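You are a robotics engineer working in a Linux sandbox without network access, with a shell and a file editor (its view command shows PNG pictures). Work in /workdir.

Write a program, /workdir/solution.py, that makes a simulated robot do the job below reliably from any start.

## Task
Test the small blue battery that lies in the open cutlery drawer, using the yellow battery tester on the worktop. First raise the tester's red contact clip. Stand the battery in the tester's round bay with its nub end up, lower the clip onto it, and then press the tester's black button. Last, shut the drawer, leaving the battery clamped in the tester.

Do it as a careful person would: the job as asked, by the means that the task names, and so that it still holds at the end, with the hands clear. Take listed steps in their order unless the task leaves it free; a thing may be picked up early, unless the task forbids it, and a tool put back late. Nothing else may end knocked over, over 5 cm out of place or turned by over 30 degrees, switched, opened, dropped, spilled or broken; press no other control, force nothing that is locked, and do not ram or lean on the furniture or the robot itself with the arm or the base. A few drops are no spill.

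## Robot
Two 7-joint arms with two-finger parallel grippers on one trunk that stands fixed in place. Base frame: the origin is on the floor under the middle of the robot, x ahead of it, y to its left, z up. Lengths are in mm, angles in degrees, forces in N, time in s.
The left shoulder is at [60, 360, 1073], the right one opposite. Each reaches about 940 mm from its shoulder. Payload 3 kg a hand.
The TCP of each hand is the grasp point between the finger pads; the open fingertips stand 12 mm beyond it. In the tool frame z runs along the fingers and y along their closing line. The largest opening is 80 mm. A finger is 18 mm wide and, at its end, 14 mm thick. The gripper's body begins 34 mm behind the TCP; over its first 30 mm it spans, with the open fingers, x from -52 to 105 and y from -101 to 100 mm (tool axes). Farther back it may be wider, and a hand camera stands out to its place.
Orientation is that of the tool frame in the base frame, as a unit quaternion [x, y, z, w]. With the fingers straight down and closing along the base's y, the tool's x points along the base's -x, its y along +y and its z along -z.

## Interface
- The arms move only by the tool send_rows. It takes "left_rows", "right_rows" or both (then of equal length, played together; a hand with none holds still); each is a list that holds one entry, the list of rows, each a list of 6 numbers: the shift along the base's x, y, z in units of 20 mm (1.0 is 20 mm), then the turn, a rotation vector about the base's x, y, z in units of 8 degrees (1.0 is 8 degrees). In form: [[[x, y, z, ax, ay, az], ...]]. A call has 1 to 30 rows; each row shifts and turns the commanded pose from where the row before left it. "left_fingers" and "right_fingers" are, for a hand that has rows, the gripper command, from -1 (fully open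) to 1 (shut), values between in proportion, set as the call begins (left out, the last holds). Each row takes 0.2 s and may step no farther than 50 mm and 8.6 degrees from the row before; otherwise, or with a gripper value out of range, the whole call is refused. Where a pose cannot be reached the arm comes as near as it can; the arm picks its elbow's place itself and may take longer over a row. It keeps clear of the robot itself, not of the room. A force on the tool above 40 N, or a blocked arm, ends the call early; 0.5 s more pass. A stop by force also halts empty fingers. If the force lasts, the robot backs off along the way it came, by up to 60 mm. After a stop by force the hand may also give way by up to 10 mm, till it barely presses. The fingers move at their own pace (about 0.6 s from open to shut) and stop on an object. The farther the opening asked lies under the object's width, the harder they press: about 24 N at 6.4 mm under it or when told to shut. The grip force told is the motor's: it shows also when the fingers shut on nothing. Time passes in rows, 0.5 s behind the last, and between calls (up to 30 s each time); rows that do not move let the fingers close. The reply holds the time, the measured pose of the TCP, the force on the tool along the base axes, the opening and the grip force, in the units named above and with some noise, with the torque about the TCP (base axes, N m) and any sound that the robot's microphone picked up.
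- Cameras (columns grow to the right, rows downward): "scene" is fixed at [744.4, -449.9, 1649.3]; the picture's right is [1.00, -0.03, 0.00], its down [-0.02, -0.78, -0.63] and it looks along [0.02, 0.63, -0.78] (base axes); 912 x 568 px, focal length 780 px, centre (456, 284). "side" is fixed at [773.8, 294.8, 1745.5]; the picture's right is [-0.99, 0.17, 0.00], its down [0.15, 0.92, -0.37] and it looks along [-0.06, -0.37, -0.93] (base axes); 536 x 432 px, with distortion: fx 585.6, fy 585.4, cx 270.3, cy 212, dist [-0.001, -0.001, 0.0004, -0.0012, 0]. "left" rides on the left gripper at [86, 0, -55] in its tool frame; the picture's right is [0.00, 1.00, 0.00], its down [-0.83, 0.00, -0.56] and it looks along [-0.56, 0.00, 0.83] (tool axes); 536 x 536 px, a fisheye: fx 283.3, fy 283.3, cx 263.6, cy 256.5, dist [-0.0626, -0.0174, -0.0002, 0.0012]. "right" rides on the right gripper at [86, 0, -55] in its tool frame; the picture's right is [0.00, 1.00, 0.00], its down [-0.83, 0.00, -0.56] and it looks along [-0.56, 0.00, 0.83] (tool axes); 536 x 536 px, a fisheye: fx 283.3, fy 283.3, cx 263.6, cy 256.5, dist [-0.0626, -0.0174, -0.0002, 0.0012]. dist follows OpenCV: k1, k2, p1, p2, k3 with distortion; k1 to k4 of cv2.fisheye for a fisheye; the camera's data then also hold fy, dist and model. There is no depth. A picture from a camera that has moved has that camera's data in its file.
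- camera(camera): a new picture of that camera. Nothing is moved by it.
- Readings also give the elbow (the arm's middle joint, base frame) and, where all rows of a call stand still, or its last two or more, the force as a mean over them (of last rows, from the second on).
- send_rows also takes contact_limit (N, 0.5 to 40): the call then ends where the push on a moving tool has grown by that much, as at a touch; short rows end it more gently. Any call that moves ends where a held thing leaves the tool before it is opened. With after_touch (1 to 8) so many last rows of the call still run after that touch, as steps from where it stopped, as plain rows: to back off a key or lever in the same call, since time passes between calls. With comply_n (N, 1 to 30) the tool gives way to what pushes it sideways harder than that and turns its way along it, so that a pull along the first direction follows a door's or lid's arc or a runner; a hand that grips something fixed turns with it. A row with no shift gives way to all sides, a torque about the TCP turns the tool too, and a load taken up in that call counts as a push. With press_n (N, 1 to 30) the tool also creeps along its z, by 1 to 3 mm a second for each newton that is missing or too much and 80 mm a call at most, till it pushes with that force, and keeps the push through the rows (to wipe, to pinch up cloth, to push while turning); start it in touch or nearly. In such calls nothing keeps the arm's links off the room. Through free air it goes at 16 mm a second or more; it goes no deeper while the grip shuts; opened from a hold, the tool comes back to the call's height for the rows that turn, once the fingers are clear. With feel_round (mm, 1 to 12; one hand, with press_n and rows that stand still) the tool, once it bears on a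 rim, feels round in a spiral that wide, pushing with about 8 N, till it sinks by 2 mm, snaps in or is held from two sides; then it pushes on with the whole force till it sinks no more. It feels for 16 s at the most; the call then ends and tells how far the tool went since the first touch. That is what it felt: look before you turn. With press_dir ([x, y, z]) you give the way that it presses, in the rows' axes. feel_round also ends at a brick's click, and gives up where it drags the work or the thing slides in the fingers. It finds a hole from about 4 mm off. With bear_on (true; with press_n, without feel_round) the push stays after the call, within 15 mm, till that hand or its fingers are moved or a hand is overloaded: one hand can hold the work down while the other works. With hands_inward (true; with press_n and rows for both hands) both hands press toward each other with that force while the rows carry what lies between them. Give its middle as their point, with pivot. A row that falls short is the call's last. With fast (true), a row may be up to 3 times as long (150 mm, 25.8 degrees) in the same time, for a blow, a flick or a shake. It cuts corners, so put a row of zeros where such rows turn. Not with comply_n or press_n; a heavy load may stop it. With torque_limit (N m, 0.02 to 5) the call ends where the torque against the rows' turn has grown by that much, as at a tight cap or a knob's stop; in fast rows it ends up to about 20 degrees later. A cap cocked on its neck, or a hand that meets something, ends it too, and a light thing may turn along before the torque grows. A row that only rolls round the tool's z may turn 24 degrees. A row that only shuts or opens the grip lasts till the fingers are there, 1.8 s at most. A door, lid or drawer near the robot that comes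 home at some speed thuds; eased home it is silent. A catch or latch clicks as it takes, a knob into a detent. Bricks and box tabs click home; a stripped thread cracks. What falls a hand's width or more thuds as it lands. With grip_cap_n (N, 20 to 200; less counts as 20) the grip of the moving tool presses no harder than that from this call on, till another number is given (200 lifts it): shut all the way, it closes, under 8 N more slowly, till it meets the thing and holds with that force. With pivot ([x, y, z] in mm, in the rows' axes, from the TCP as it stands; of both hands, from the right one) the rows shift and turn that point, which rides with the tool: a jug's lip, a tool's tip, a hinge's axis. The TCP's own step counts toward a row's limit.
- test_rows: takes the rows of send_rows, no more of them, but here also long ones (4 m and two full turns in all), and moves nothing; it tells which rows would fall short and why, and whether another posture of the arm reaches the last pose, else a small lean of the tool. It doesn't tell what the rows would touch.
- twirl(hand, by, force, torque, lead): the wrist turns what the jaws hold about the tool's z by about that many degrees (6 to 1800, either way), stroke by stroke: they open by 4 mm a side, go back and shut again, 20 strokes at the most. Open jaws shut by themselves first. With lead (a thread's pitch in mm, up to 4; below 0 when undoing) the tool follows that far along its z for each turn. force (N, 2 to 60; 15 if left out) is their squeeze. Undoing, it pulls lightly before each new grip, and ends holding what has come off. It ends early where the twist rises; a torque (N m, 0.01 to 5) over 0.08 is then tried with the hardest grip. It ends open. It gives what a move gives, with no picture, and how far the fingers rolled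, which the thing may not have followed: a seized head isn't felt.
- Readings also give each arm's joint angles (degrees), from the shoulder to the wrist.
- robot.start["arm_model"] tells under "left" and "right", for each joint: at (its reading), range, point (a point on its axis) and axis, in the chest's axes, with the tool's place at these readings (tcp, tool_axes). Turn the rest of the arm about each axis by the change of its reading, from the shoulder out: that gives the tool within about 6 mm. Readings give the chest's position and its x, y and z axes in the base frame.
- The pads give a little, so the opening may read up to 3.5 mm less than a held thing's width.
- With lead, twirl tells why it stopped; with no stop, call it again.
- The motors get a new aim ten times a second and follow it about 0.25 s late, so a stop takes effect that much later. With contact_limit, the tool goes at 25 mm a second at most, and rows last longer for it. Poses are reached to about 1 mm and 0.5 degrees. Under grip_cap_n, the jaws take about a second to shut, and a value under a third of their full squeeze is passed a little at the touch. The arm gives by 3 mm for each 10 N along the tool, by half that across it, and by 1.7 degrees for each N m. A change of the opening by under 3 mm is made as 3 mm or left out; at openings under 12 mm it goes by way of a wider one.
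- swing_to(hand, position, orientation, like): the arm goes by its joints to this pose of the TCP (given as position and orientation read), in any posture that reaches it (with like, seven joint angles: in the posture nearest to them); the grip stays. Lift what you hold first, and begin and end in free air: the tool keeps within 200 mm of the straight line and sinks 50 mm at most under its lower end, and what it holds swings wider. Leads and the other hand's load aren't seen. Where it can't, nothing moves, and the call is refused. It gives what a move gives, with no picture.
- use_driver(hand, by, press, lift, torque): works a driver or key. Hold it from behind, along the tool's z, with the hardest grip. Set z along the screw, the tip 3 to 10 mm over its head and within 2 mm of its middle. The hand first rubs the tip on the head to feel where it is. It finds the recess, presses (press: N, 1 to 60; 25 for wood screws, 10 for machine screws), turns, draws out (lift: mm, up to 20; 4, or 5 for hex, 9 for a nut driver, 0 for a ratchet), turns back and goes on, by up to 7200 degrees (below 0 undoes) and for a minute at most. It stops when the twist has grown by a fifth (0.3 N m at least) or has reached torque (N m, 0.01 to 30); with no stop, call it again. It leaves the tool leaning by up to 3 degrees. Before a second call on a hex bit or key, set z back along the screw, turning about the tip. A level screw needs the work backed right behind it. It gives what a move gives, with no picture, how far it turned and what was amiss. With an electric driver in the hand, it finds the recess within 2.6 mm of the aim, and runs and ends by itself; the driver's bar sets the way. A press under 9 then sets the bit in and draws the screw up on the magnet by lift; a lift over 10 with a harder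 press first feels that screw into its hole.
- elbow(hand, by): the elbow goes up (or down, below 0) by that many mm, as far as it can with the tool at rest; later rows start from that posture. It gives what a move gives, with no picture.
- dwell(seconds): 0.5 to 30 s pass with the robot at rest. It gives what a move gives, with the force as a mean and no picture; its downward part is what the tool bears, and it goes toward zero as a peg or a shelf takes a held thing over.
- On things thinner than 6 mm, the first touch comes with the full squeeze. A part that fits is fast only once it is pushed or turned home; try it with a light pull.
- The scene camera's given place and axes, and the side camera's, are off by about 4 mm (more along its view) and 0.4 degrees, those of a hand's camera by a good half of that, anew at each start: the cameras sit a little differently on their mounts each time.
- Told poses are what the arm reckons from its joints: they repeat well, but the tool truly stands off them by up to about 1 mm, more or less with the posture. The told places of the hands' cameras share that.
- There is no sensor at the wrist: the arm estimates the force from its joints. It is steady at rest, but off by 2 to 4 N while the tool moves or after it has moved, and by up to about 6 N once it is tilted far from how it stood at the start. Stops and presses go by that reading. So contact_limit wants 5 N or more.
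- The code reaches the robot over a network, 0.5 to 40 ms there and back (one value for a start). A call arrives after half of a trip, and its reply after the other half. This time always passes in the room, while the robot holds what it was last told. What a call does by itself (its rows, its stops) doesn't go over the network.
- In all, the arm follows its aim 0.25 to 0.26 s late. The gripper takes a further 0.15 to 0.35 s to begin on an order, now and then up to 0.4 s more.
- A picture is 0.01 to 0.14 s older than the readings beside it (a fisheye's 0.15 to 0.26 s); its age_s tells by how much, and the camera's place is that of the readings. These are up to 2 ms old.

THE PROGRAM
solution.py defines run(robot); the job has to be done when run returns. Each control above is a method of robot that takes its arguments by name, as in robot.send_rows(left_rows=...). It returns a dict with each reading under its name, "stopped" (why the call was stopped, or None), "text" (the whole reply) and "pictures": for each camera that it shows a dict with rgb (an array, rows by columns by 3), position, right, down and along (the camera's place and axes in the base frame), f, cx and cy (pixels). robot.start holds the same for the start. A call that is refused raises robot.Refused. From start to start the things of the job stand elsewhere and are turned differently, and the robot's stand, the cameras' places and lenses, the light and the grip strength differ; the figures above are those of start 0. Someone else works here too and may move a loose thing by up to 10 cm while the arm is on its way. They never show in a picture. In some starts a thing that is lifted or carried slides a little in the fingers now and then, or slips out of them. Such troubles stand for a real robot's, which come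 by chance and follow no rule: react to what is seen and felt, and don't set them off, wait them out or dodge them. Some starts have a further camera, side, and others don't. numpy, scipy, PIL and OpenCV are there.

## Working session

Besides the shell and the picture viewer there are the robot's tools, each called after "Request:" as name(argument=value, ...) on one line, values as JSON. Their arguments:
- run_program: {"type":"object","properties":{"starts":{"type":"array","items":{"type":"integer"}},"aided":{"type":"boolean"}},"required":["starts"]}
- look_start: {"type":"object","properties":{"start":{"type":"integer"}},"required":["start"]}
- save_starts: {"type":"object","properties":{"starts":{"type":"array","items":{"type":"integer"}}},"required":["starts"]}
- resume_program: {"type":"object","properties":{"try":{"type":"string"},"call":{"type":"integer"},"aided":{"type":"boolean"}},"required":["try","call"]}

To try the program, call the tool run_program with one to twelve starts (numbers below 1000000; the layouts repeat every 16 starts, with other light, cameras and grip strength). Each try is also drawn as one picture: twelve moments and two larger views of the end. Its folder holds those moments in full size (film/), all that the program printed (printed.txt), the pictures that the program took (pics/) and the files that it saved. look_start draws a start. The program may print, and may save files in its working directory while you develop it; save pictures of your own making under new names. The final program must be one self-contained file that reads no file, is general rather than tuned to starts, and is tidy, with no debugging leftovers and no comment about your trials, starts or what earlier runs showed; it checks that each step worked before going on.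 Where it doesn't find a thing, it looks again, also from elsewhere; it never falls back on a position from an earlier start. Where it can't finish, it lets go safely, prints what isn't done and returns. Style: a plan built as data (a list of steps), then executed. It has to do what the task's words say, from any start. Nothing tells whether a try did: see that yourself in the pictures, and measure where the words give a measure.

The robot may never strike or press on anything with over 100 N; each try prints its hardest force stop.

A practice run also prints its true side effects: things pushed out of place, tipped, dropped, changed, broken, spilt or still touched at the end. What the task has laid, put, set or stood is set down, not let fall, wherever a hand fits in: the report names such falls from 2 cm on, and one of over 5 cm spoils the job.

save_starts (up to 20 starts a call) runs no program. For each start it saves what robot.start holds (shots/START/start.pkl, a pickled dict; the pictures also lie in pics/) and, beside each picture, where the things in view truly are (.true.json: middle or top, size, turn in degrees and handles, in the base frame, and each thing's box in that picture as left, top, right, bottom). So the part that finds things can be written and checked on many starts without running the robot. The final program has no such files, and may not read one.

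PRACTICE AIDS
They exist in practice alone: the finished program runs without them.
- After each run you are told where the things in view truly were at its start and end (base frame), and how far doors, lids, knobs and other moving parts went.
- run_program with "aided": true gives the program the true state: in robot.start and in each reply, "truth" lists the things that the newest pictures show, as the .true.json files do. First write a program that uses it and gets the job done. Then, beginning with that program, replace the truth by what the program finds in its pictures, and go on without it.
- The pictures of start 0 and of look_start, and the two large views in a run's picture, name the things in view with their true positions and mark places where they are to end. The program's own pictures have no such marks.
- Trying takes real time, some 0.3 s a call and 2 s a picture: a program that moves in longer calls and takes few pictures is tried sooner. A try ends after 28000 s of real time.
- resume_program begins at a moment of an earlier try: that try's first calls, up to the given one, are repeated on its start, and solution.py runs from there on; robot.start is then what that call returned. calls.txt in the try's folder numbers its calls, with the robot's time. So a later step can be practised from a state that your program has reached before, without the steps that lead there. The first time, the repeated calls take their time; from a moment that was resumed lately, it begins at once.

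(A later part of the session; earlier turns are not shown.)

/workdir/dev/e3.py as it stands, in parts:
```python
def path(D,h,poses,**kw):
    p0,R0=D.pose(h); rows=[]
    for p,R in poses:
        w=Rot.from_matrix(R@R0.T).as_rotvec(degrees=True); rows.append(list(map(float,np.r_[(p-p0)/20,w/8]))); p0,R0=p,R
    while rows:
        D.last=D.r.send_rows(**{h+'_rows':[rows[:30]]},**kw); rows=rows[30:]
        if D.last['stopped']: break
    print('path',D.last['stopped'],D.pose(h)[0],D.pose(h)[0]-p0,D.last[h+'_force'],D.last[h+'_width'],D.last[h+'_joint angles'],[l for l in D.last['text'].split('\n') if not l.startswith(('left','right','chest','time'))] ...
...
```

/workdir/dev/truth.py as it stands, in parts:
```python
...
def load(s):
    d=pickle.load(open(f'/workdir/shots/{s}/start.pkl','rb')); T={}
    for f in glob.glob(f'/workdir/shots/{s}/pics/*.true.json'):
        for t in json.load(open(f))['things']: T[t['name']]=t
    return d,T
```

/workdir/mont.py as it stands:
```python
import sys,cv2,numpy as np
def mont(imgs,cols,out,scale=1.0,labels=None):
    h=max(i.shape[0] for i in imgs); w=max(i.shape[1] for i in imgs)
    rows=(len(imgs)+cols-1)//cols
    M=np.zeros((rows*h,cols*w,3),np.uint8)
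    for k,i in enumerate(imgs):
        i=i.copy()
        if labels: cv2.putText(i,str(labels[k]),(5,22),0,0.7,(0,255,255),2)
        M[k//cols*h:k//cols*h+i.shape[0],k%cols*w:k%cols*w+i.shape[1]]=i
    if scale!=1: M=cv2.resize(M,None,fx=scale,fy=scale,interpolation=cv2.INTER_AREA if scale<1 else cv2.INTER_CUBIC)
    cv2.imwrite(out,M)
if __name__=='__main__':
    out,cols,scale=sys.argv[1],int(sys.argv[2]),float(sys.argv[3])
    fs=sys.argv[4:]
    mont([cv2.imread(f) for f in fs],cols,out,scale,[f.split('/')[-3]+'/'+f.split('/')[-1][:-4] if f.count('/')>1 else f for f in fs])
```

View /workdir/v/a.png

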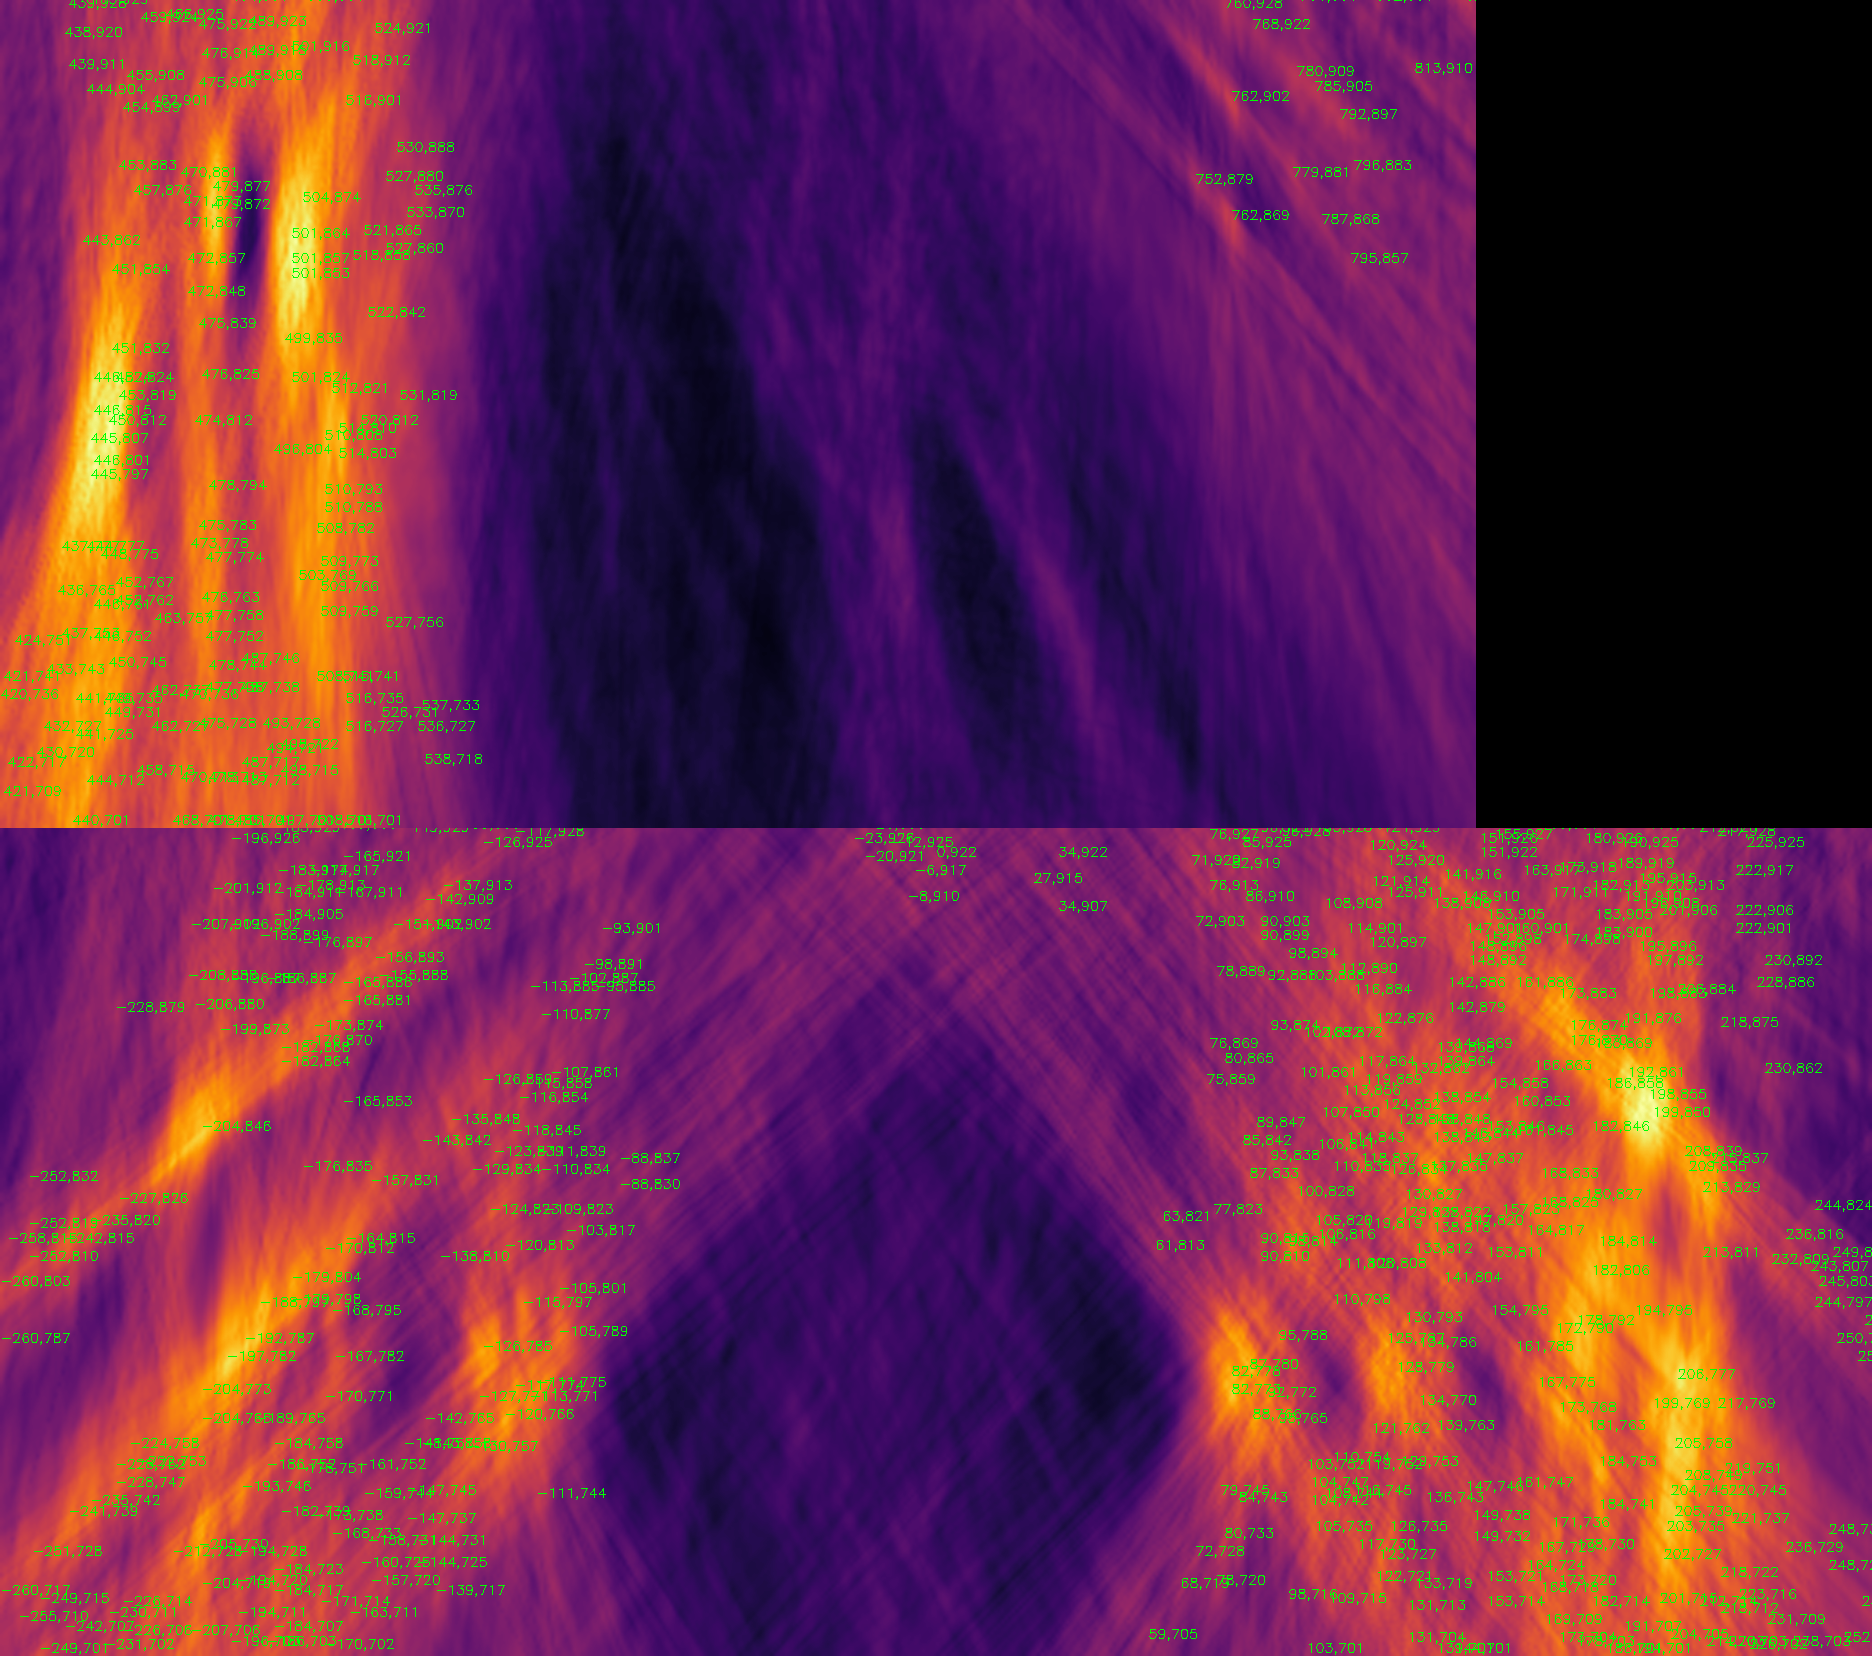

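```bash
mkdir -p /workdir/src; cd /workdir/src; cat > 1_geometry.py <<'E'
"""Test the blue battery from the cutlery drawer in the yellow tester, then shut the drawer.

Things are found by fitting models of their shapes to the pictures. Moves are checked against a
model of the arms and the furniture before they are made. PLAN, at the end, lists the steps.
Lengths are in mm and angles in degrees; positions are in the base frame unless noted.
"""
from collections import namedtuple
from functools import lru_cache
from itertools import combinations, product

import cv2
import numpy as np
from scipy.optimize import least_squares
from scipy.spatial import ConvexHull
from scipy.spatial.transform import Rotation

UP = np.array([0.0, 0.0, 1.0])
HANDS = ("left", "right")


class Trouble(Exception):
    """A step did not go as meant; it may be tried again."""


# ------------------------------------------------------------------------------------ geometry

def unit(vectors):
    vectors = np.asarray(vectors, float)
    return vectors / (np.linalg.norm(vectors, axis=-1, keepdims=True) + 1e-12)


def sin(angle):
    return np.sin(np.radians(angle))


def cos(angle):
    return np.cos(np.radians(angle))


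def wrap(angle):
    return (angle + 180.0) % 360.0 - 180.0


def level(heading):
    """The horizontal unit vector with this heading."""
    return np.array([cos(heading), sin(heading), 0.0])


def heading_of(vector):
    return np.degrees(np.arctan2(vector[1], vector[0]))


def turn(vector):
    """The rotation matrix of a rotation vector."""
    return cv2.Rodrigues(np.radians(np.asarray(vector, float)))[0]


def turn_between(first, second):
    """The rotation vector that takes one set of axes to another."""
    return Rotation.from_matrix(second @ first.T).as_rotvec(degrees=True)


def grid(*ranges):
    return np.array(list(product(*ranges)), float)


class Frame(namedtuple("Frame", "origin axes")):
    """A rigid placement; the columns of axes are its x, y and z."""

    @staticmethod
    def upright(x, y, z, heading):
        return Frame(np.array([x, y, z], float), turn(UP * heading))

    def world(self, points):
        return np.asarray(points, float) @ self.axes.T + self.origin

    def local(self, points):
        return (np.asarray(points, float) - self.origin) @ self.axes


class Pose(namedtuple("Pose", "point heading lean")):
    """A hand pose with a level closing line.

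    The hand leans back towards its heading with the camera on its upper side; with a negative
    lean it leans the opposite way with the camera on its lower side.
    """

    @property
    def axes(self):
        out = level(self.heading)
        x = UP * sin(self.lean) - out * cos(self.lean)
        z = -UP * cos(self.lean) - out * sin(self.lean)
        return np.column_stack([x, level(self.heading + 90.0), z])

    @property
    def frame(self):
        return Frame(self.point, self.axes)

    def shifted(self, shift):
        return self._replace(point=self.point + shift)

    def backed(self, distance):
        return self.shifted(-self.axes[:, 2] * distance)

    @staticmethod
    def placing(spot, target, heading, lean):
        """The pose that brings a spot of the tool frame to a target."""
        pose = Pose(np.asarray(target, float), heading, lean)
        return pose.shifted(-pose.axes @ spot)


class Solid:
    """A convex part, with points sampled along its edges."""

    def __init__(self, corners, colour=None, spacing=2.0):
        hull = ConvexHull(corners)
        self.colour = colour
        self.normals, self.offsets = hull.equations[:, :3], hull.equations[:, 3]
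        self.middle = hull.points.mean(0)
        self.radius = np.linalg.norm(hull.points - self.middle, axis=1).max()
        samples = []
        for face, (simplex, neighbours) in enumerate(zip(hull.simplices, hull.neighbors)):
            for opposite, other in enumerate(neighbours):
                if face < other and self.normals[face] @ self.normals[other] < 0.9999:
                    a, b = hull.points[np.delete(simplex, opposite)]
                    count = int(np.ceil(np.linalg.norm(b - a) / spacing))
                    samples += [(a + (b - a) * (i + 0.5) / count, unit(b - a), (face, other))
                                for i in range(count)]
        self.points, self.tangents, self.faces = (np.array(column) for column in zip(*samples))

    def outline(self, eye):
        """The points of the silhouette as seen from the eye, and their outward directions."""
        facing = self.normals @ eye + self.offsets > 0
        rim = facing[self.faces[:, 0]] != facing[self.faces[:, 1]]
        points = self.points[rim]
        outward = unit(np.cross(self.tangents[rim], points - eye))
        return points, outward * np.sign(((points - self.middle) * outward).sum(1))[:, None]

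    def hides(self, eye, points, grown):
        """Which points lie behind this part, grown by a margin, as seen from the eye."""
        height = self.normals @ eye + self.offsets - grown
        rate = (points - eye) @ self.normals.T
        crossing = -height / np.where(abs(rate) < 1e-9, 1e-9, rate)
        enter = np.where(rate < 0, crossing, 0.0).max(1)
        leave = np.where(rate >= 0, crossing, 1.0).min(1)
        return np.maximum(enter, 0.0) < np.minimum(leave, 1.0)


def box(xs, ys, zs, rounding=0.0):
    """The corners of a box whose edges may be rounded."""
    corners = grid(*[(low + rounding, high - rounding) for low, high in (xs, ys, zs)])
    if not rounding:
        return corners
    octant = np.unique(np.round([[cos(a) * cos(b), sin(a) * cos(b), sin(b)]
                                 for a, b in product((0, 30, 60, 90), repeat=2)], 9), axis=0)
    return np.vstack([c + rounding * octant * np.sign(c - corners.mean(0)) for c in corners])


def cylinder(x, y, radius, zs):
    return np.array([[x + radius * cos(a), y + radius * sin(a), z]
                     for a in range(0, 360, 10) for z in zs])


E
cat > 2_shapes.py <<'E'
# ------------------------------------------------------------------------- shapes of the things

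# Tester frame: on the worktop under the bay, x towards the dial, y towards the button.
BAY_FLOOR, BAY_RIM = 30.0, 50.0
HINGE = np.array([0.0, -16.0, 81.0])
BUTTON = np.array([0.0, 39.0, 31.0])
DIAL = np.array([58.0, 16.0, 28.5])
TESTER = [Solid(box((-17.5, 92.5), (-20, 50), (0, 26), 4.0), "yellow", 3.0),
          Solid(cylinder(*DIAL[:2], 30.0, (26, 28)), "plain", 3.0),
          Solid(cylinder(*BUTTON[:2], 7.5, (27, BUTTON[2])), "black"),
          Solid(box((-11, 11), (-11, 11), (26, BAY_RIM), 1.0), "black"),
          Solid(box((-5, 5), (-19, -13), (26, 77)), "black")]
CLIP = Solid(box((-9, 9), (0, 40), (0, 4)), "red")

# Battery frame: at its middle, z towards the nub, which is at the end with the black band.
CELL_RADIUS, CELL_HALF = 7.0, 25.0
CELL = [Solid(cylinder(0, 0, CELL_RADIUS, (-CELL_HALF, 11.5)), "blue", 1.5),
        Solid(cylinder(0, 0, CELL_RADIUS, (11.5, 23.5)), "black", 1.5)]

# Tool frame.
LENS, LENS_AXIS = np.array([86.0, 0.0, -55.0]), unit([-0.5624, 0.0, 0.8269])
PALM = [Solid(box((-20, 20), (-101, 101), (-100, -34)), spacing=8.0),
        Solid(box((-52, -20), (-16, 16), (-82, -42)), spacing=6.0)]
CAMERA = Solid(np.array([[x, y, z] for x, z in ((78, -61), (97, -50), (111, -72), (93, -83))
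                         for y in (-13, 13)], float), spacing=6.0)


@lru_cache(maxsize=None)
def finger_solids(opening):
    tip = box((-9, 9), (0, 14), (-6, 12))
    knuckle = np.vstack([grid((-9, 9), (8, 15), (-6,)), grid((-11, 11), (10, 26), (-22, -34))])
    return [Solid((part + [0, opening / 2, 0]) * [1, side, 1], spacing=4.0)
            for side in (-1, 1) for part in (tip, knuckle)]


def clip_frame(tester, angle):
    return Frame(tester.world(HINGE), tester.axes @ turn([angle, 0.0, 0.0]))


def cell_frame(centre, nub):
    z = unit(nub)
    x = unit(np.cross([0.6, 0.5, 0.62], z))
    return Frame(centre, np.column_stack([x, np.cross(z, x), z]))


def placed_parts(state, things):
    """(thing, solid, frame) for each part of the named things, where the state has them."""
    parts = []
    if "tester" in things:
        tester = Frame.upright(*state["tester"])
        parts += [("tester", solid, tester) for solid in TESTER]
        parts.append(("clip", CLIP, clip_frame(tester, state["clip"][0])))
    if "cell" in things:
        cell = cell_frame(state["cell"], state["nub"])
        parts += [("cell", solid, cell) for solid in CELL]
    return parts


E
cat > 3_vision.py <<'E'
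# ------------------------------------------------------------------------------------ pictures

class View:
    """A white-balanced picture with its camera and the hands that may be in the way."""

    def __init__(self, name, picture, readings):
        self.name = name
        axes = np.column_stack([picture[key] for key in ("right", "down", "along")])
        self.told = Frame(np.array(picture["position"], float), axes)
        self.focal = np.array([picture["f"], picture.get("fy", picture["f"])])
        self.centre = np.array([picture["cx"], picture["cy"]])
        self.fisheye = picture.get("model") == "fisheye"
        self.distortion = picture.get("dist")
        self.hands = []
        for hand in HANDS:
            tool = tool_frame(readings, hand)
            solids = PALM + finger_solids(round(readings[hand + "_width"]))
            self.hands += [(solid, tool) for solid in solids + [CAMERA] * (hand != name)]

        rgb = cv2.GaussianBlur(np.asarray(picture["rgb"], np.float32), (0, 0), 0.6)
        lit = rgb[(rgb.min(2) > 50) & (rgb.max(2) < 240)]
        self.rgb = rgb / np.median(lit / lit.mean(1, keepdims=True), axis=0)
        r, g, b = cv2.split(self.rgb)
        total = r + g + b + 30.0
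        yellow = (np.minimum(r, 1.4 * g) - b) / total / 0.35
        self.maps = {"yellow": yellow, "plain": -yellow, "red": (r - g) / total / 0.4,
                     "blue": (b - r) / total / 0.3, "black": -np.log(total / 400.0) / 1.2}

    def camera(self, state):
        """The camera's frame, corrected for how it sits on its mount."""
        mount = state.get(self.name + " mount")
        if mount is None:
            return self.told
        return Frame(self.told.world(mount[:3]), self.told.axes @ turn(mount[3:]))

    def bend(self, angle):
        return angle * np.polyval([*self.distortion[::-1], 1.0], angle * angle)

    def project(self, points, state):
        seen = self.camera(state).local(points)
        if self.fisheye:
            radius = np.hypot(seen[..., 0], seen[..., 1]) + 1e-9
            scale = self.bend(np.minimum(np.arctan2(radius, seen[..., 2]), 1.4)) / radius
        else:
            scale = 1.0 / np.maximum(seen[..., 2], 1.0)
        return self.centre + self.focal * seen[..., :2] * scale[..., None]

    def rays(self, pixels, state):
        flat = (np.asarray(pixels, float) - self.centre) / self.focal
        radius = np.linalg.norm(flat, axis=-1, keepdims=True) + 1e-9
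        angles = np.linspace(0.0, 1.3, 200)
        angle = np.interp(radius, self.bend(angles), angles) if self.fisheye else np.arctan(radius)
        seen = np.concatenate([flat / radius * np.sin(angle), np.cos(angle)], axis=-1)
        return seen @ self.camera(state).axes.T

    def shows(self, pixels):
        size = np.array(self.rgb.shape[1::-1])
        inside = ((pixels > 3) & (pixels < size - 4)).all(-1)
        if self.fisheye:
            inside &= np.linalg.norm(pixels - self.centre, axis=-1) < 0.51 * size[0]
        return inside

    def hidden(self, points, state):
        """Which points are behind a hand."""
        eye = self.camera(state).origin
        return np.any([solid.hides(tool.local(eye), tool.local(points), 1.5)
                       for solid, tool in self.hands], axis=0)


def tool_frame(readings, hand):
    return Frame(np.array(readings[hand + "_position"], float),
                 Rotation.from_quat(readings[hand + "_orientation"]).as_matrix())


def sample(image, pixels):
    """The image's values at pixel positions of any shape."""
    flat = pixels.reshape(-1, pixels.shape[-2], 2).astype(np.float32)
    values = cv2.remap(image, flat, None, cv2.INTER_LINEAR, borderMode=cv2.BORDER_REPLICATE)
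    return values.reshape(pixels.shape[:-1] + image.shape[2:])


Match = namedtuple("Match", "view part points normals pixels weights")


def match_outlines(view, state, things, reach):
    """For each visible outline point of the parts, the edge within reach (mm) that fits best."""
    parts = placed_parts(state, things)
    eye = view.camera(state).origin
    matches = []
    for index, (_, solid, frame) in enumerate(parts):
        points, outward = solid.outline(frame.local(eye))
        if not len(points):
            continue
        spots = frame.world(points)
        pixels = view.project(spots, state)
        free = view.shows(pixels) & ~view.hidden(spots, state)
        for _, other, place in parts:
            if other is not solid:
                free &= ~other.hides(place.local(eye), place.local(spots + unit(eye - spots)), 0.2)
        if not free.any():
            continue
        points, pixels = points[free], pixels[free]
        normals = view.project(frame.world(points + outward[free]), state) - pixels
        span = max(2.0, reach * np.linalg.norm(normals, axis=1).mean())
        normals = unit(normals)
        steps = np.arange(-span - 1.0, span + 1.01, 0.25)
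        line = pixels[:, None] + normals[:, None] * steps[:, None]
        colour, rgb = sample(view.maps[solid.colour], line), sample(view.rgb, line)
        fall = np.clip((colour[:, :-8] - colour[:, 8:]) / 0.3, 0.0, 1.0)
        change = np.linalg.norm(rgb[:, :-8] - rgb[:, 8:], axis=2)
        steps = steps[4:-4]
        strength = fall * change
        best = (fall * np.sqrt(change) * np.exp(-0.7 * (steps / span) ** 2)).argmax(1)
        near = abs(steps - steps[best][:, None]) <= 1.5
        peak = (strength * near).max(1)
        crest = np.clip(strength * near - 0.6 * peak[:, None], 0.0, None) + 1e-9
        offsets = (crest * steps).sum(1) / crest.sum(1)
        weights = np.clip((peak - 6.0) / 25.0, 0.0, 1.0)
        matches.append(Match(view, index, points, normals, pixels + normals * offsets[:, None],
                             weights))
    return matches


def misses(match, state, parts):
    seen = match.view.project(parts[match.part][2].world(match.points), state)
    return ((seen - match.pixels) * match.normals).sum(1)


def refine(views, state, things, slack, reaches=(5.0, 3.0, 1.5, 1.0)):
    """Fit the outlines of things to the views.

    slack tells how far each entry of the state may be off; other entries stay. Gives the new
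    state and, for each thing, the share of its outline that then lies on an edge.
    """
    def varied(change):
        new, used = dict(state), 0
        for key, spread in slack.items():
            new[key] = state[key] + change[used:used + len(state[key])] * spread
            used += len(state[key])
        return new

    def residuals(change):
        new = varied(change)
        parts = placed_parts(new, things)
        errors = [misses(match, new, parts) * match.weights for match in matches]
        return np.concatenate(errors + [0.5 * change])

    change = np.zeros(sum(len(state[key]) for key in slack))
    for reach in reaches:
        matches = [match for view in views
                   for match in match_outlines(view, varied(change), things, reach)]
        change = least_squares(residuals, change, loss="cauchy", f_scale=0.4 * reach,
                               max_nfev=12).x
    state = varied(change)
    parts = placed_parts(state, things)
    hits = {name: [] for name, _, _ in parts}
    for match in matches:
        good = (abs(misses(match, state, parts)) < 1.0) & (match.weights > 0.2)
        hits[parts[match.part][0]] += list(good)
    return state, {name: sum(good) / max(len(good), 15) for name, good in hits.items()}


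E
cd ..; cat > dev/lib.py <<'E'
import glob,types,sys,pickle,numpy as np,cv2
sys.path.insert(0,'/workdir')
from mont import mont
np.set_printoptions(precision=2,suppress=True,linewidth=170)
S=types.ModuleType('S'); exec(compile(''.join(open(f).read() for f in sorted(glob.glob('/workdir/src/*.py'))),'sol','exec'),S.__dict__)
def logviews(run):
    L=pickle.load(open(f'/workdir/runs/{run}/log.pkl','rb'))
    for l in L: l['view']=S.View(l['cam'],l['pic'],l['state'])
    return L
def overlay(view,state,things,size=480,reach=1.0):
    ms=S.match_outlines(view,state,things,reach); parts=S.placed_parts(state,things)
    if not ms: return np.zeros((size,size,3),np.uint8)
    px=np.vstack([m.pixels for m in ms]); c=(px.min(0)+px.max(0))/2; h=(px.max(0)-px.min(0)).max()/2+8; k=size/2/h
    M=np.array([[k,0,size/2-k*c[0]],[0,k,size/2-k*c[1]]])
    im=cv2.warpAffine((np.clip(view.rgb/255,0,1)**.7*255).astype(np.uint8)[...,::-1],M,(size,size),flags=cv2.INTER_CUBIC)
    for m in ms:
        a=view.project(parts[m.part][2].world(m.points),state); e=S.misses(m,state,parts)
        for p,w,d in zip(a,m.weights,e):
            q=M@[*p,1]; cv2.circle(im,(int(q[0]*16),int(q[1]*16)),20,(0,255,0) if w>.2 and abs(d)<1 else (255,0,255),-1,cv2.LINE_AA,4)
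    return im
E
cat > dev/b1.py <<'E'
from lib import *
import time
L=logviews('002_start3')[10:]+logviews('003_start3')[:1]
V=[l['view'] for l in L]
st={'tester':np.array([805,26,910,30.]),'clip':np.array([0.]),'left mount':np.zeros(6),'right mount':np.zeros(6)}
t=time.time()
m=[2,2,2,.25,.25,.25]
st,q=S.refine(V,st,['tester'],{'tester':[5,5,5,3],'left mount':m,'right mount':m})
print(st,q,time.time()-t)
mont([overlay(v,st,['tester']) for v in V[1:]],4,'../v/a.png')
E
cd dev; python3 b1.py
```

```text
{'tester': array([804.94,  26.15, 909.44,  30.1 ]), 'clip': array([0.]), 'left mount': array([ 0.42,  2.99,  3.02,  0.13, -0.2 , -0.34]), 'right mount': array([-7.17, -1.58,  2.2 ,  0.31,  1.21,  1.27])} {'tester': np.float64(0.5736077481840194), 'clip': np.float64(0.6384039900249376)} 2.0416884422302246
```

View /workdir/v/a.png

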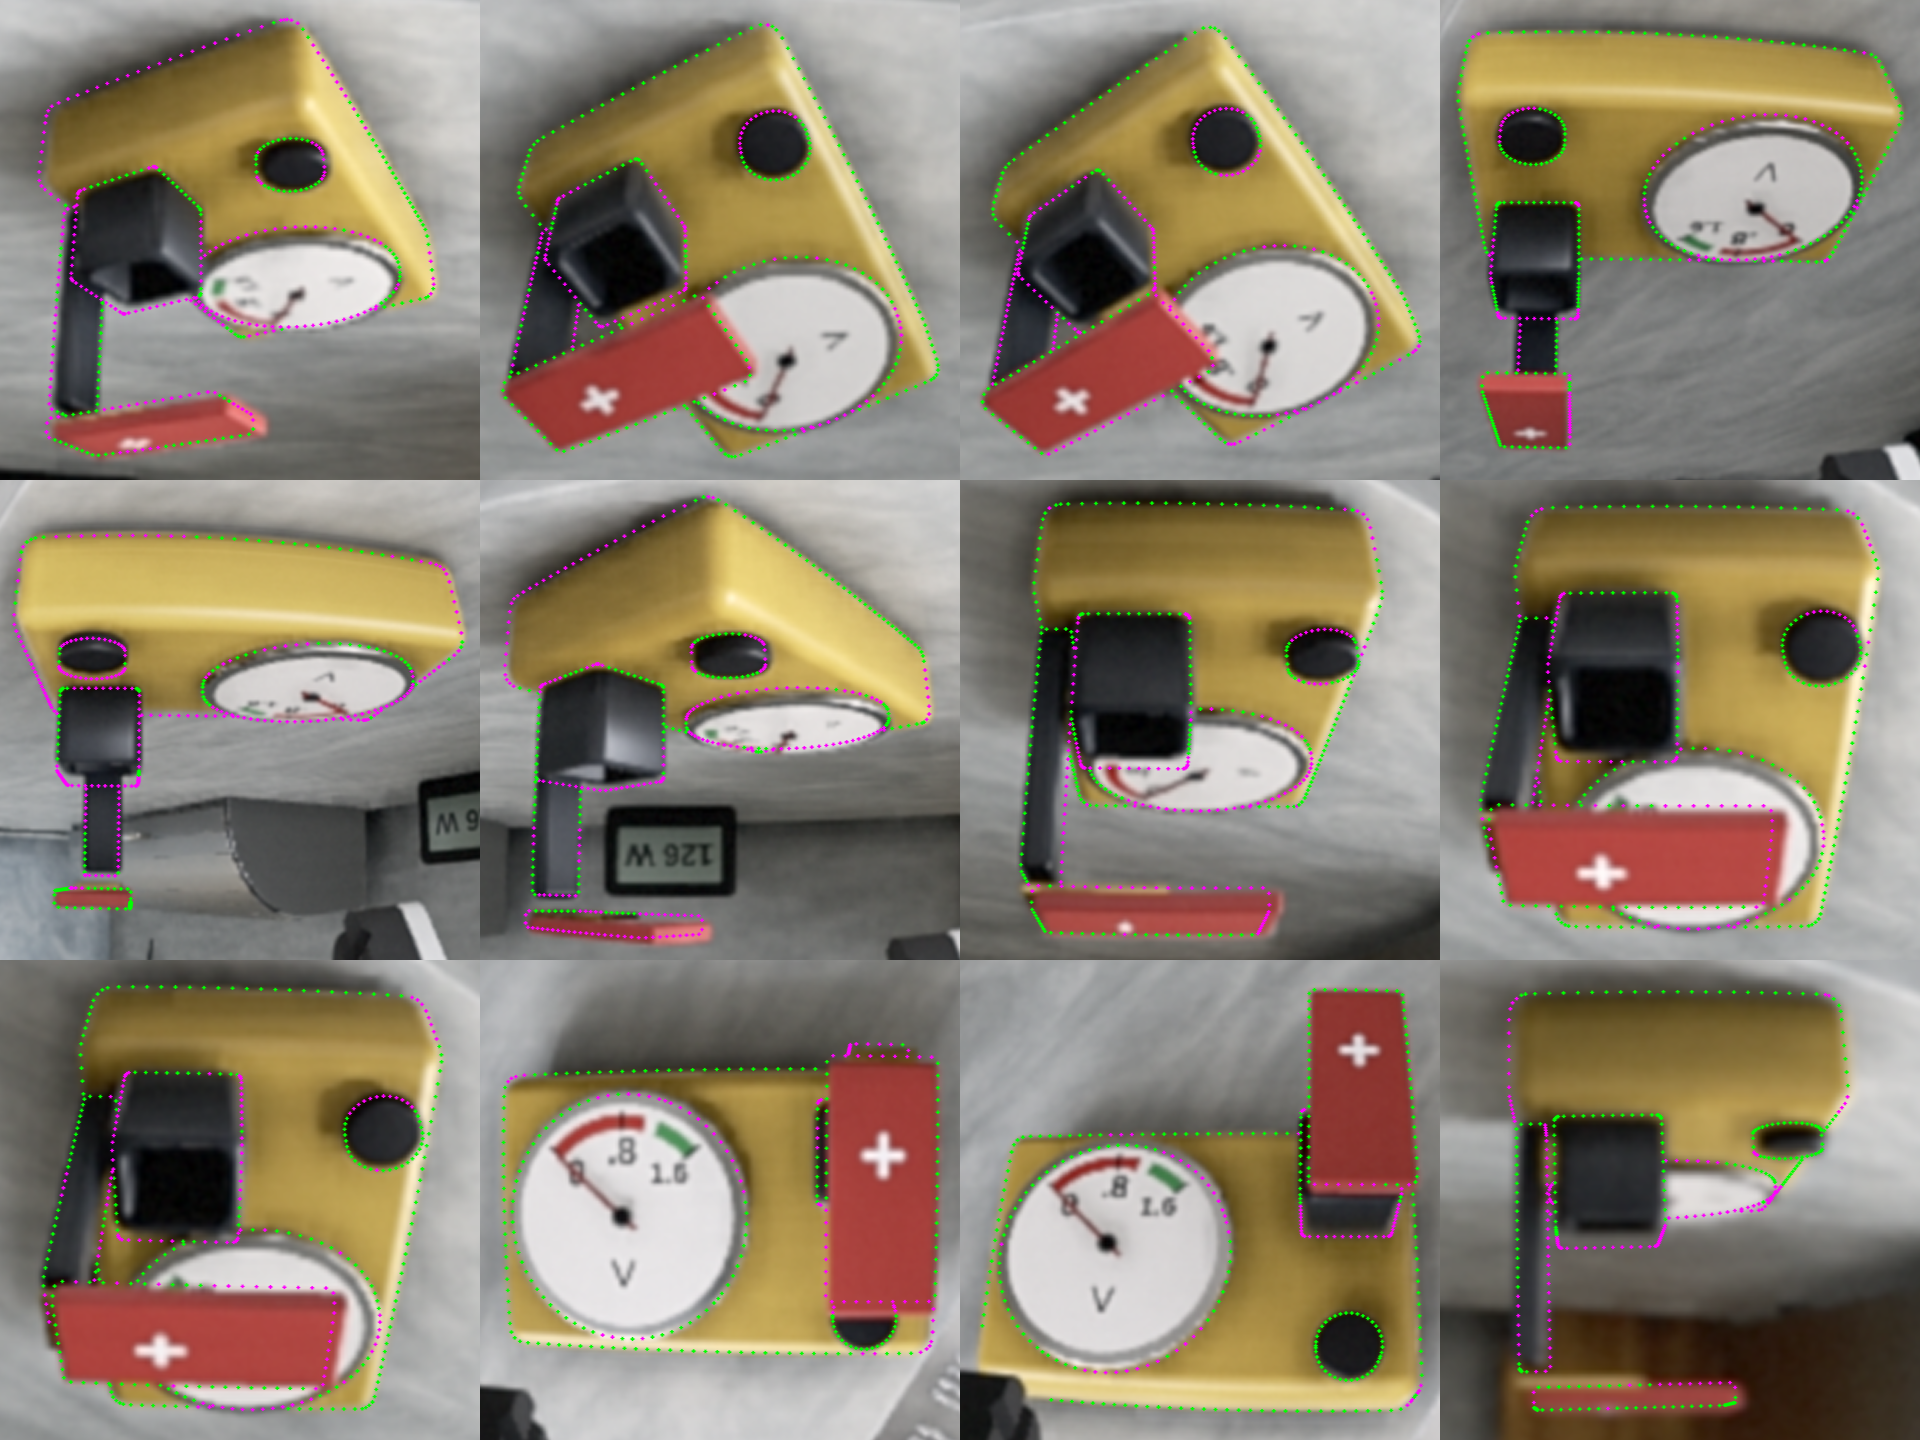

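```bash
cd /workdir; ls . src dev runs; wc -l src/* dev/*.py; cat src/1_geometry.py src/2_shapes.py
```

```text
.:
crop.py
dev
mont.py
pics
runs
shots
solution.py
src
start0
summ.py
v

dev:
b1.py
base.py
cam.py
e1.py
e2.py
e3.py
k1.py
kin.py
lib.py
m1.py
m2.py
m3.py
truth.py

runs:
002_start3
003_start3
004_start3

src:
1_geometry.py
2_shapes.py
3_vision.py
  163 src/1_geometry.py
   58 src/2_shapes.py
  162 src/3_vision.py
   10 dev/b1.py
   41 dev/base.py
   25 dev/cam.py
   22 dev/e1.py
   26 dev/e2.py
   49 dev/e3.py
   11 dev/k1.py
   31 dev/kin.py
   20 dev/lib.py
   10 dev/m1.py
   12 dev/m2.py
   23 dev/m3.py
    6 dev/truth.py
  669 total
"""Test the blue battery from the cutlery drawer in the yellow tester, then shut the drawer.

Things are found by fitting models of their shapes to the pictures. Moves are checked against a
model of the arms and the furniture before they are made. PLAN, at the end, lists the steps.
Lengths are in mm and angles in degrees; positions are in the base frame unless noted.
"""
from collections import namedtuple
from functools import lru_cache
from itertools import combinations, product

import cv2
import numpy as np
from scipy.optimize import least_squares
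from scipy.spatial import ConvexHull
from scipy.spatial.transform import Rotation

UP = np.array([0.0, 0.0, 1.0])
HANDS = ("left", "right")


class Trouble(Exception):
    """A step did not go as meant; it may be tried again."""


# ------------------------------------------------------------------------------------ geometry

def unit(vectors):
    vectors = np.asarray(vectors, float)
    return vectors / (np.linalg.norm(vectors, axis=-1, keepdims=True) + 1e-12)


def sin(angle):
    return np.sin(np.radians(angle))


def cos(angle):
    return np.cos(np.radians(angle))


def wrap(angle):
    return (angle + 180.0) % 360.0 - 180.0


def level(heading):
    """The horizontal unit vector with this heading."""
    return np.array([cos(heading), sin(heading), 0.0])


def heading_of(vector):
    return np.degrees(np.arctan2(vector[1], vector[0]))


def turn(vector):
    """The rotation matrix of a rotation vector."""
    return cv2.Rodrigues(np.radians(np.asarray(vector, float)))[0]


def turn_between(first, second):
    """The rotation vector that takes one set of axes to another."""
    return Rotation.from_matrix(second @ first.T).as_rotvec(degrees=True)


def grid(*ranges):
    return np.array(list(product(*ranges)), float)


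class Frame(namedtuple("Frame", "origin axes")):
    """A rigid placement; the columns of axes are its x, y and z."""

    @staticmethod
    def upright(x, y, z, heading):
        return Frame(np.array([x, y, z], float), turn(UP * heading))

    def world(self, points):
        return np.asarray(points, float) @ self.axes.T + self.origin

    def local(self, points):
        return (np.asarray(points, float) - self.origin) @ self.axes


class Pose(namedtuple("Pose", "point heading lean")):
    """A hand pose with a level closing line.

    The hand leans back towards its heading with the camera on its upper side; with a negative
    lean it leans the opposite way with the camera on its lower side.
    """

    @property
    def axes(self):
        out = level(self.heading)
        x = UP * sin(self.lean) - out * cos(self.lean)
        z = -UP * cos(self.lean) - out * sin(self.lean)
        return np.column_stack([x, level(self.heading + 90.0), z])

    @property
    def frame(self):
        return Frame(self.point, self.axes)

    def shifted(self, shift):
        return self._replace(point=self.point + shift)

    def backed(self, distance):
        return self.shifted(-self.axes[:, 2] * distance)

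    @staticmethod
    def placing(spot, target, heading, lean):
        """The pose that brings a spot of the tool frame to a target."""
        pose = Pose(np.asarray(target, float), heading, lean)
        return pose.shifted(-pose.axes @ spot)


class Solid:
    """A convex part, with points sampled along its edges."""

    def __init__(self, corners, colour=None, spacing=2.0):
        hull = ConvexHull(corners)
        self.colour = colour
        self.normals, self.offsets = hull.equations[:, :3], hull.equations[:, 3]
        self.middle = hull.points.mean(0)
        self.radius = np.linalg.norm(hull.points - self.middle, axis=1).max()
        samples = []
        for face, (simplex, neighbours) in enumerate(zip(hull.simplices, hull.neighbors)):
            for opposite, other in enumerate(neighbours):
                if face < other and self.normals[face] @ self.normals[other] < 0.9999:
                    a, b = hull.points[np.delete(simplex, opposite)]
                    count = int(np.ceil(np.linalg.norm(b - a) / spacing))
                    samples += [(a + (b - a) * (i + 0.5) / count, unit(b - a), (face, other))
                                for i in range(count)]
        self.points, self.tangents, self.faces = (np.array(column) for column in zip(*samples))

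    def outline(self, eye):
        """The points of the silhouette as seen from the eye, and their outward directions."""
        facing = self.normals @ eye + self.offsets > 0
        rim = facing[self.faces[:, 0]] != facing[self.faces[:, 1]]
        points = self.points[rim]
        outward = unit(np.cross(self.tangents[rim], points - eye))
        return points, outward * np.sign(((points - self.middle) * outward).sum(1))[:, None]

    def hides(self, eye, points, grown):
        """Which points lie behind this part, grown by a margin, as seen from the eye."""
        height = self.normals @ eye + self.offsets - grown
        rate = (points - eye) @ self.normals.T
        crossing = -height / np.where(abs(rate) < 1e-9, 1e-9, rate)
        enter = np.where(rate < 0, crossing, 0.0).max(1)
        leave = np.where(rate >= 0, crossing, 1.0).min(1)
        return np.maximum(enter, 0.0) < np.minimum(leave, 1.0)


def box(xs, ys, zs, rounding=0.0):
    """The corners of a box whose edges may be rounded."""
    corners = grid(*[(low + rounding, high - rounding) for low, high in (xs, ys, zs)])
    if not rounding:
        return corners
    octant = np.unique(np.round([[cos(a) * cos(b), sin(a) * cos(b), sin(b)]
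                                 for a, b in product((0, 30, 60, 90), repeat=2)], 9), axis=0)
    return np.vstack([c + rounding * octant * np.sign(c - corners.mean(0)) for c in corners])


def cylinder(x, y, radius, zs):
    return np.array([[x + radius * cos(a), y + radius * sin(a), z]
                     for a in range(0, 360, 10) for z in zs])


# ------------------------------------------------------------------------- shapes of the things

# Tester frame: on the worktop under the bay, x towards the dial, y towards the button.
BAY_FLOOR, BAY_RIM = 30.0, 50.0
HINGE = np.array([0.0, -16.0, 81.0])
BUTTON = np.array([0.0, 39.0, 31.0])
DIAL = np.array([58.0, 16.0, 28.5])
TESTER = [Solid(box((-17.5, 92.5), (-20, 50), (0, 26), 4.0), "yellow", 3.0),
          Solid(cylinder(*DIAL[:2], 30.0, (26, 28)), "plain", 3.0),
          Solid(cylinder(*BUTTON[:2], 7.5, (27, BUTTON[2])), "black"),
          Solid(box((-11, 11), (-11, 11), (26, BAY_RIM), 1.0), "black"),
          Solid(box((-5, 5), (-19, -13), (26, 77)), "black")]
CLIP = Solid(box((-9, 9), (0, 40), (0, 4)), "red")

# Battery frame: at its middle, z towards the nub, which is at the end with the black band.
CELL_RADIUS, CELL_HALF = 7.0, 25.0
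CELL = [Solid(cylinder(0, 0, CELL_RADIUS, (-CELL_HALF, 11.5)), "blue", 1.5),
        Solid(cylinder(0, 0, CELL_RADIUS, (11.5, 23.5)), "black", 1.5)]

# Tool frame.
LENS, LENS_AXIS = np.array([86.0, 0.0, -55.0]), unit([-0.5624, 0.0, 0.8269])
PALM = [Solid(box((-20, 20), (-101, 101), (-100, -34)), spacing=8.0),
        Solid(box((-52, -20), (-16, 16), (-82, -42)), spacing=6.0)]
CAMERA = Solid(np.array([[x, y, z] for x, z in ((78, -61), (97, -50), (111, -72), (93, -83))
                         for y in (-13, 13)], float), spacing=6.0)


@lru_cache(maxsize=None)
def finger_solids(opening):
    tip = box((-9, 9), (0, 14), (-6, 12))
    knuckle = np.vstack([grid((-9, 9), (8, 15), (-6,)), grid((-11, 11), (10, 26), (-22, -34))])
    return [Solid((part + [0, opening / 2, 0]) * [1, side, 1], spacing=4.0)
            for side in (-1, 1) for part in (tip, knuckle)]


def clip_frame(tester, angle):
    return Frame(tester.world(HINGE), tester.axes @ turn([angle, 0.0, 0.0]))


def cell_frame(centre, nub):
    z = unit(nub)
    x = unit(np.cross([0.6, 0.5, 0.62], z))
    return Frame(centre, np.column_stack([x, np.cross(z, x), z]))


def placed_parts(state, things):
    """(thing, solid, frame) for each part of the named things, where the state has them."""
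    parts = []
    if "tester" in things:
        tester = Frame.upright(*state["tester"])
        parts += [("tester", solid, tester) for solid in TESTER]
        parts.append(("clip", CLIP, clip_frame(tester, state["clip"][0])))
    if "cell" in things:
        cell = cell_frame(state["cell"], state["nub"])
        parts += [("cell", solid, cell) for solid in CELL]
    return parts
```

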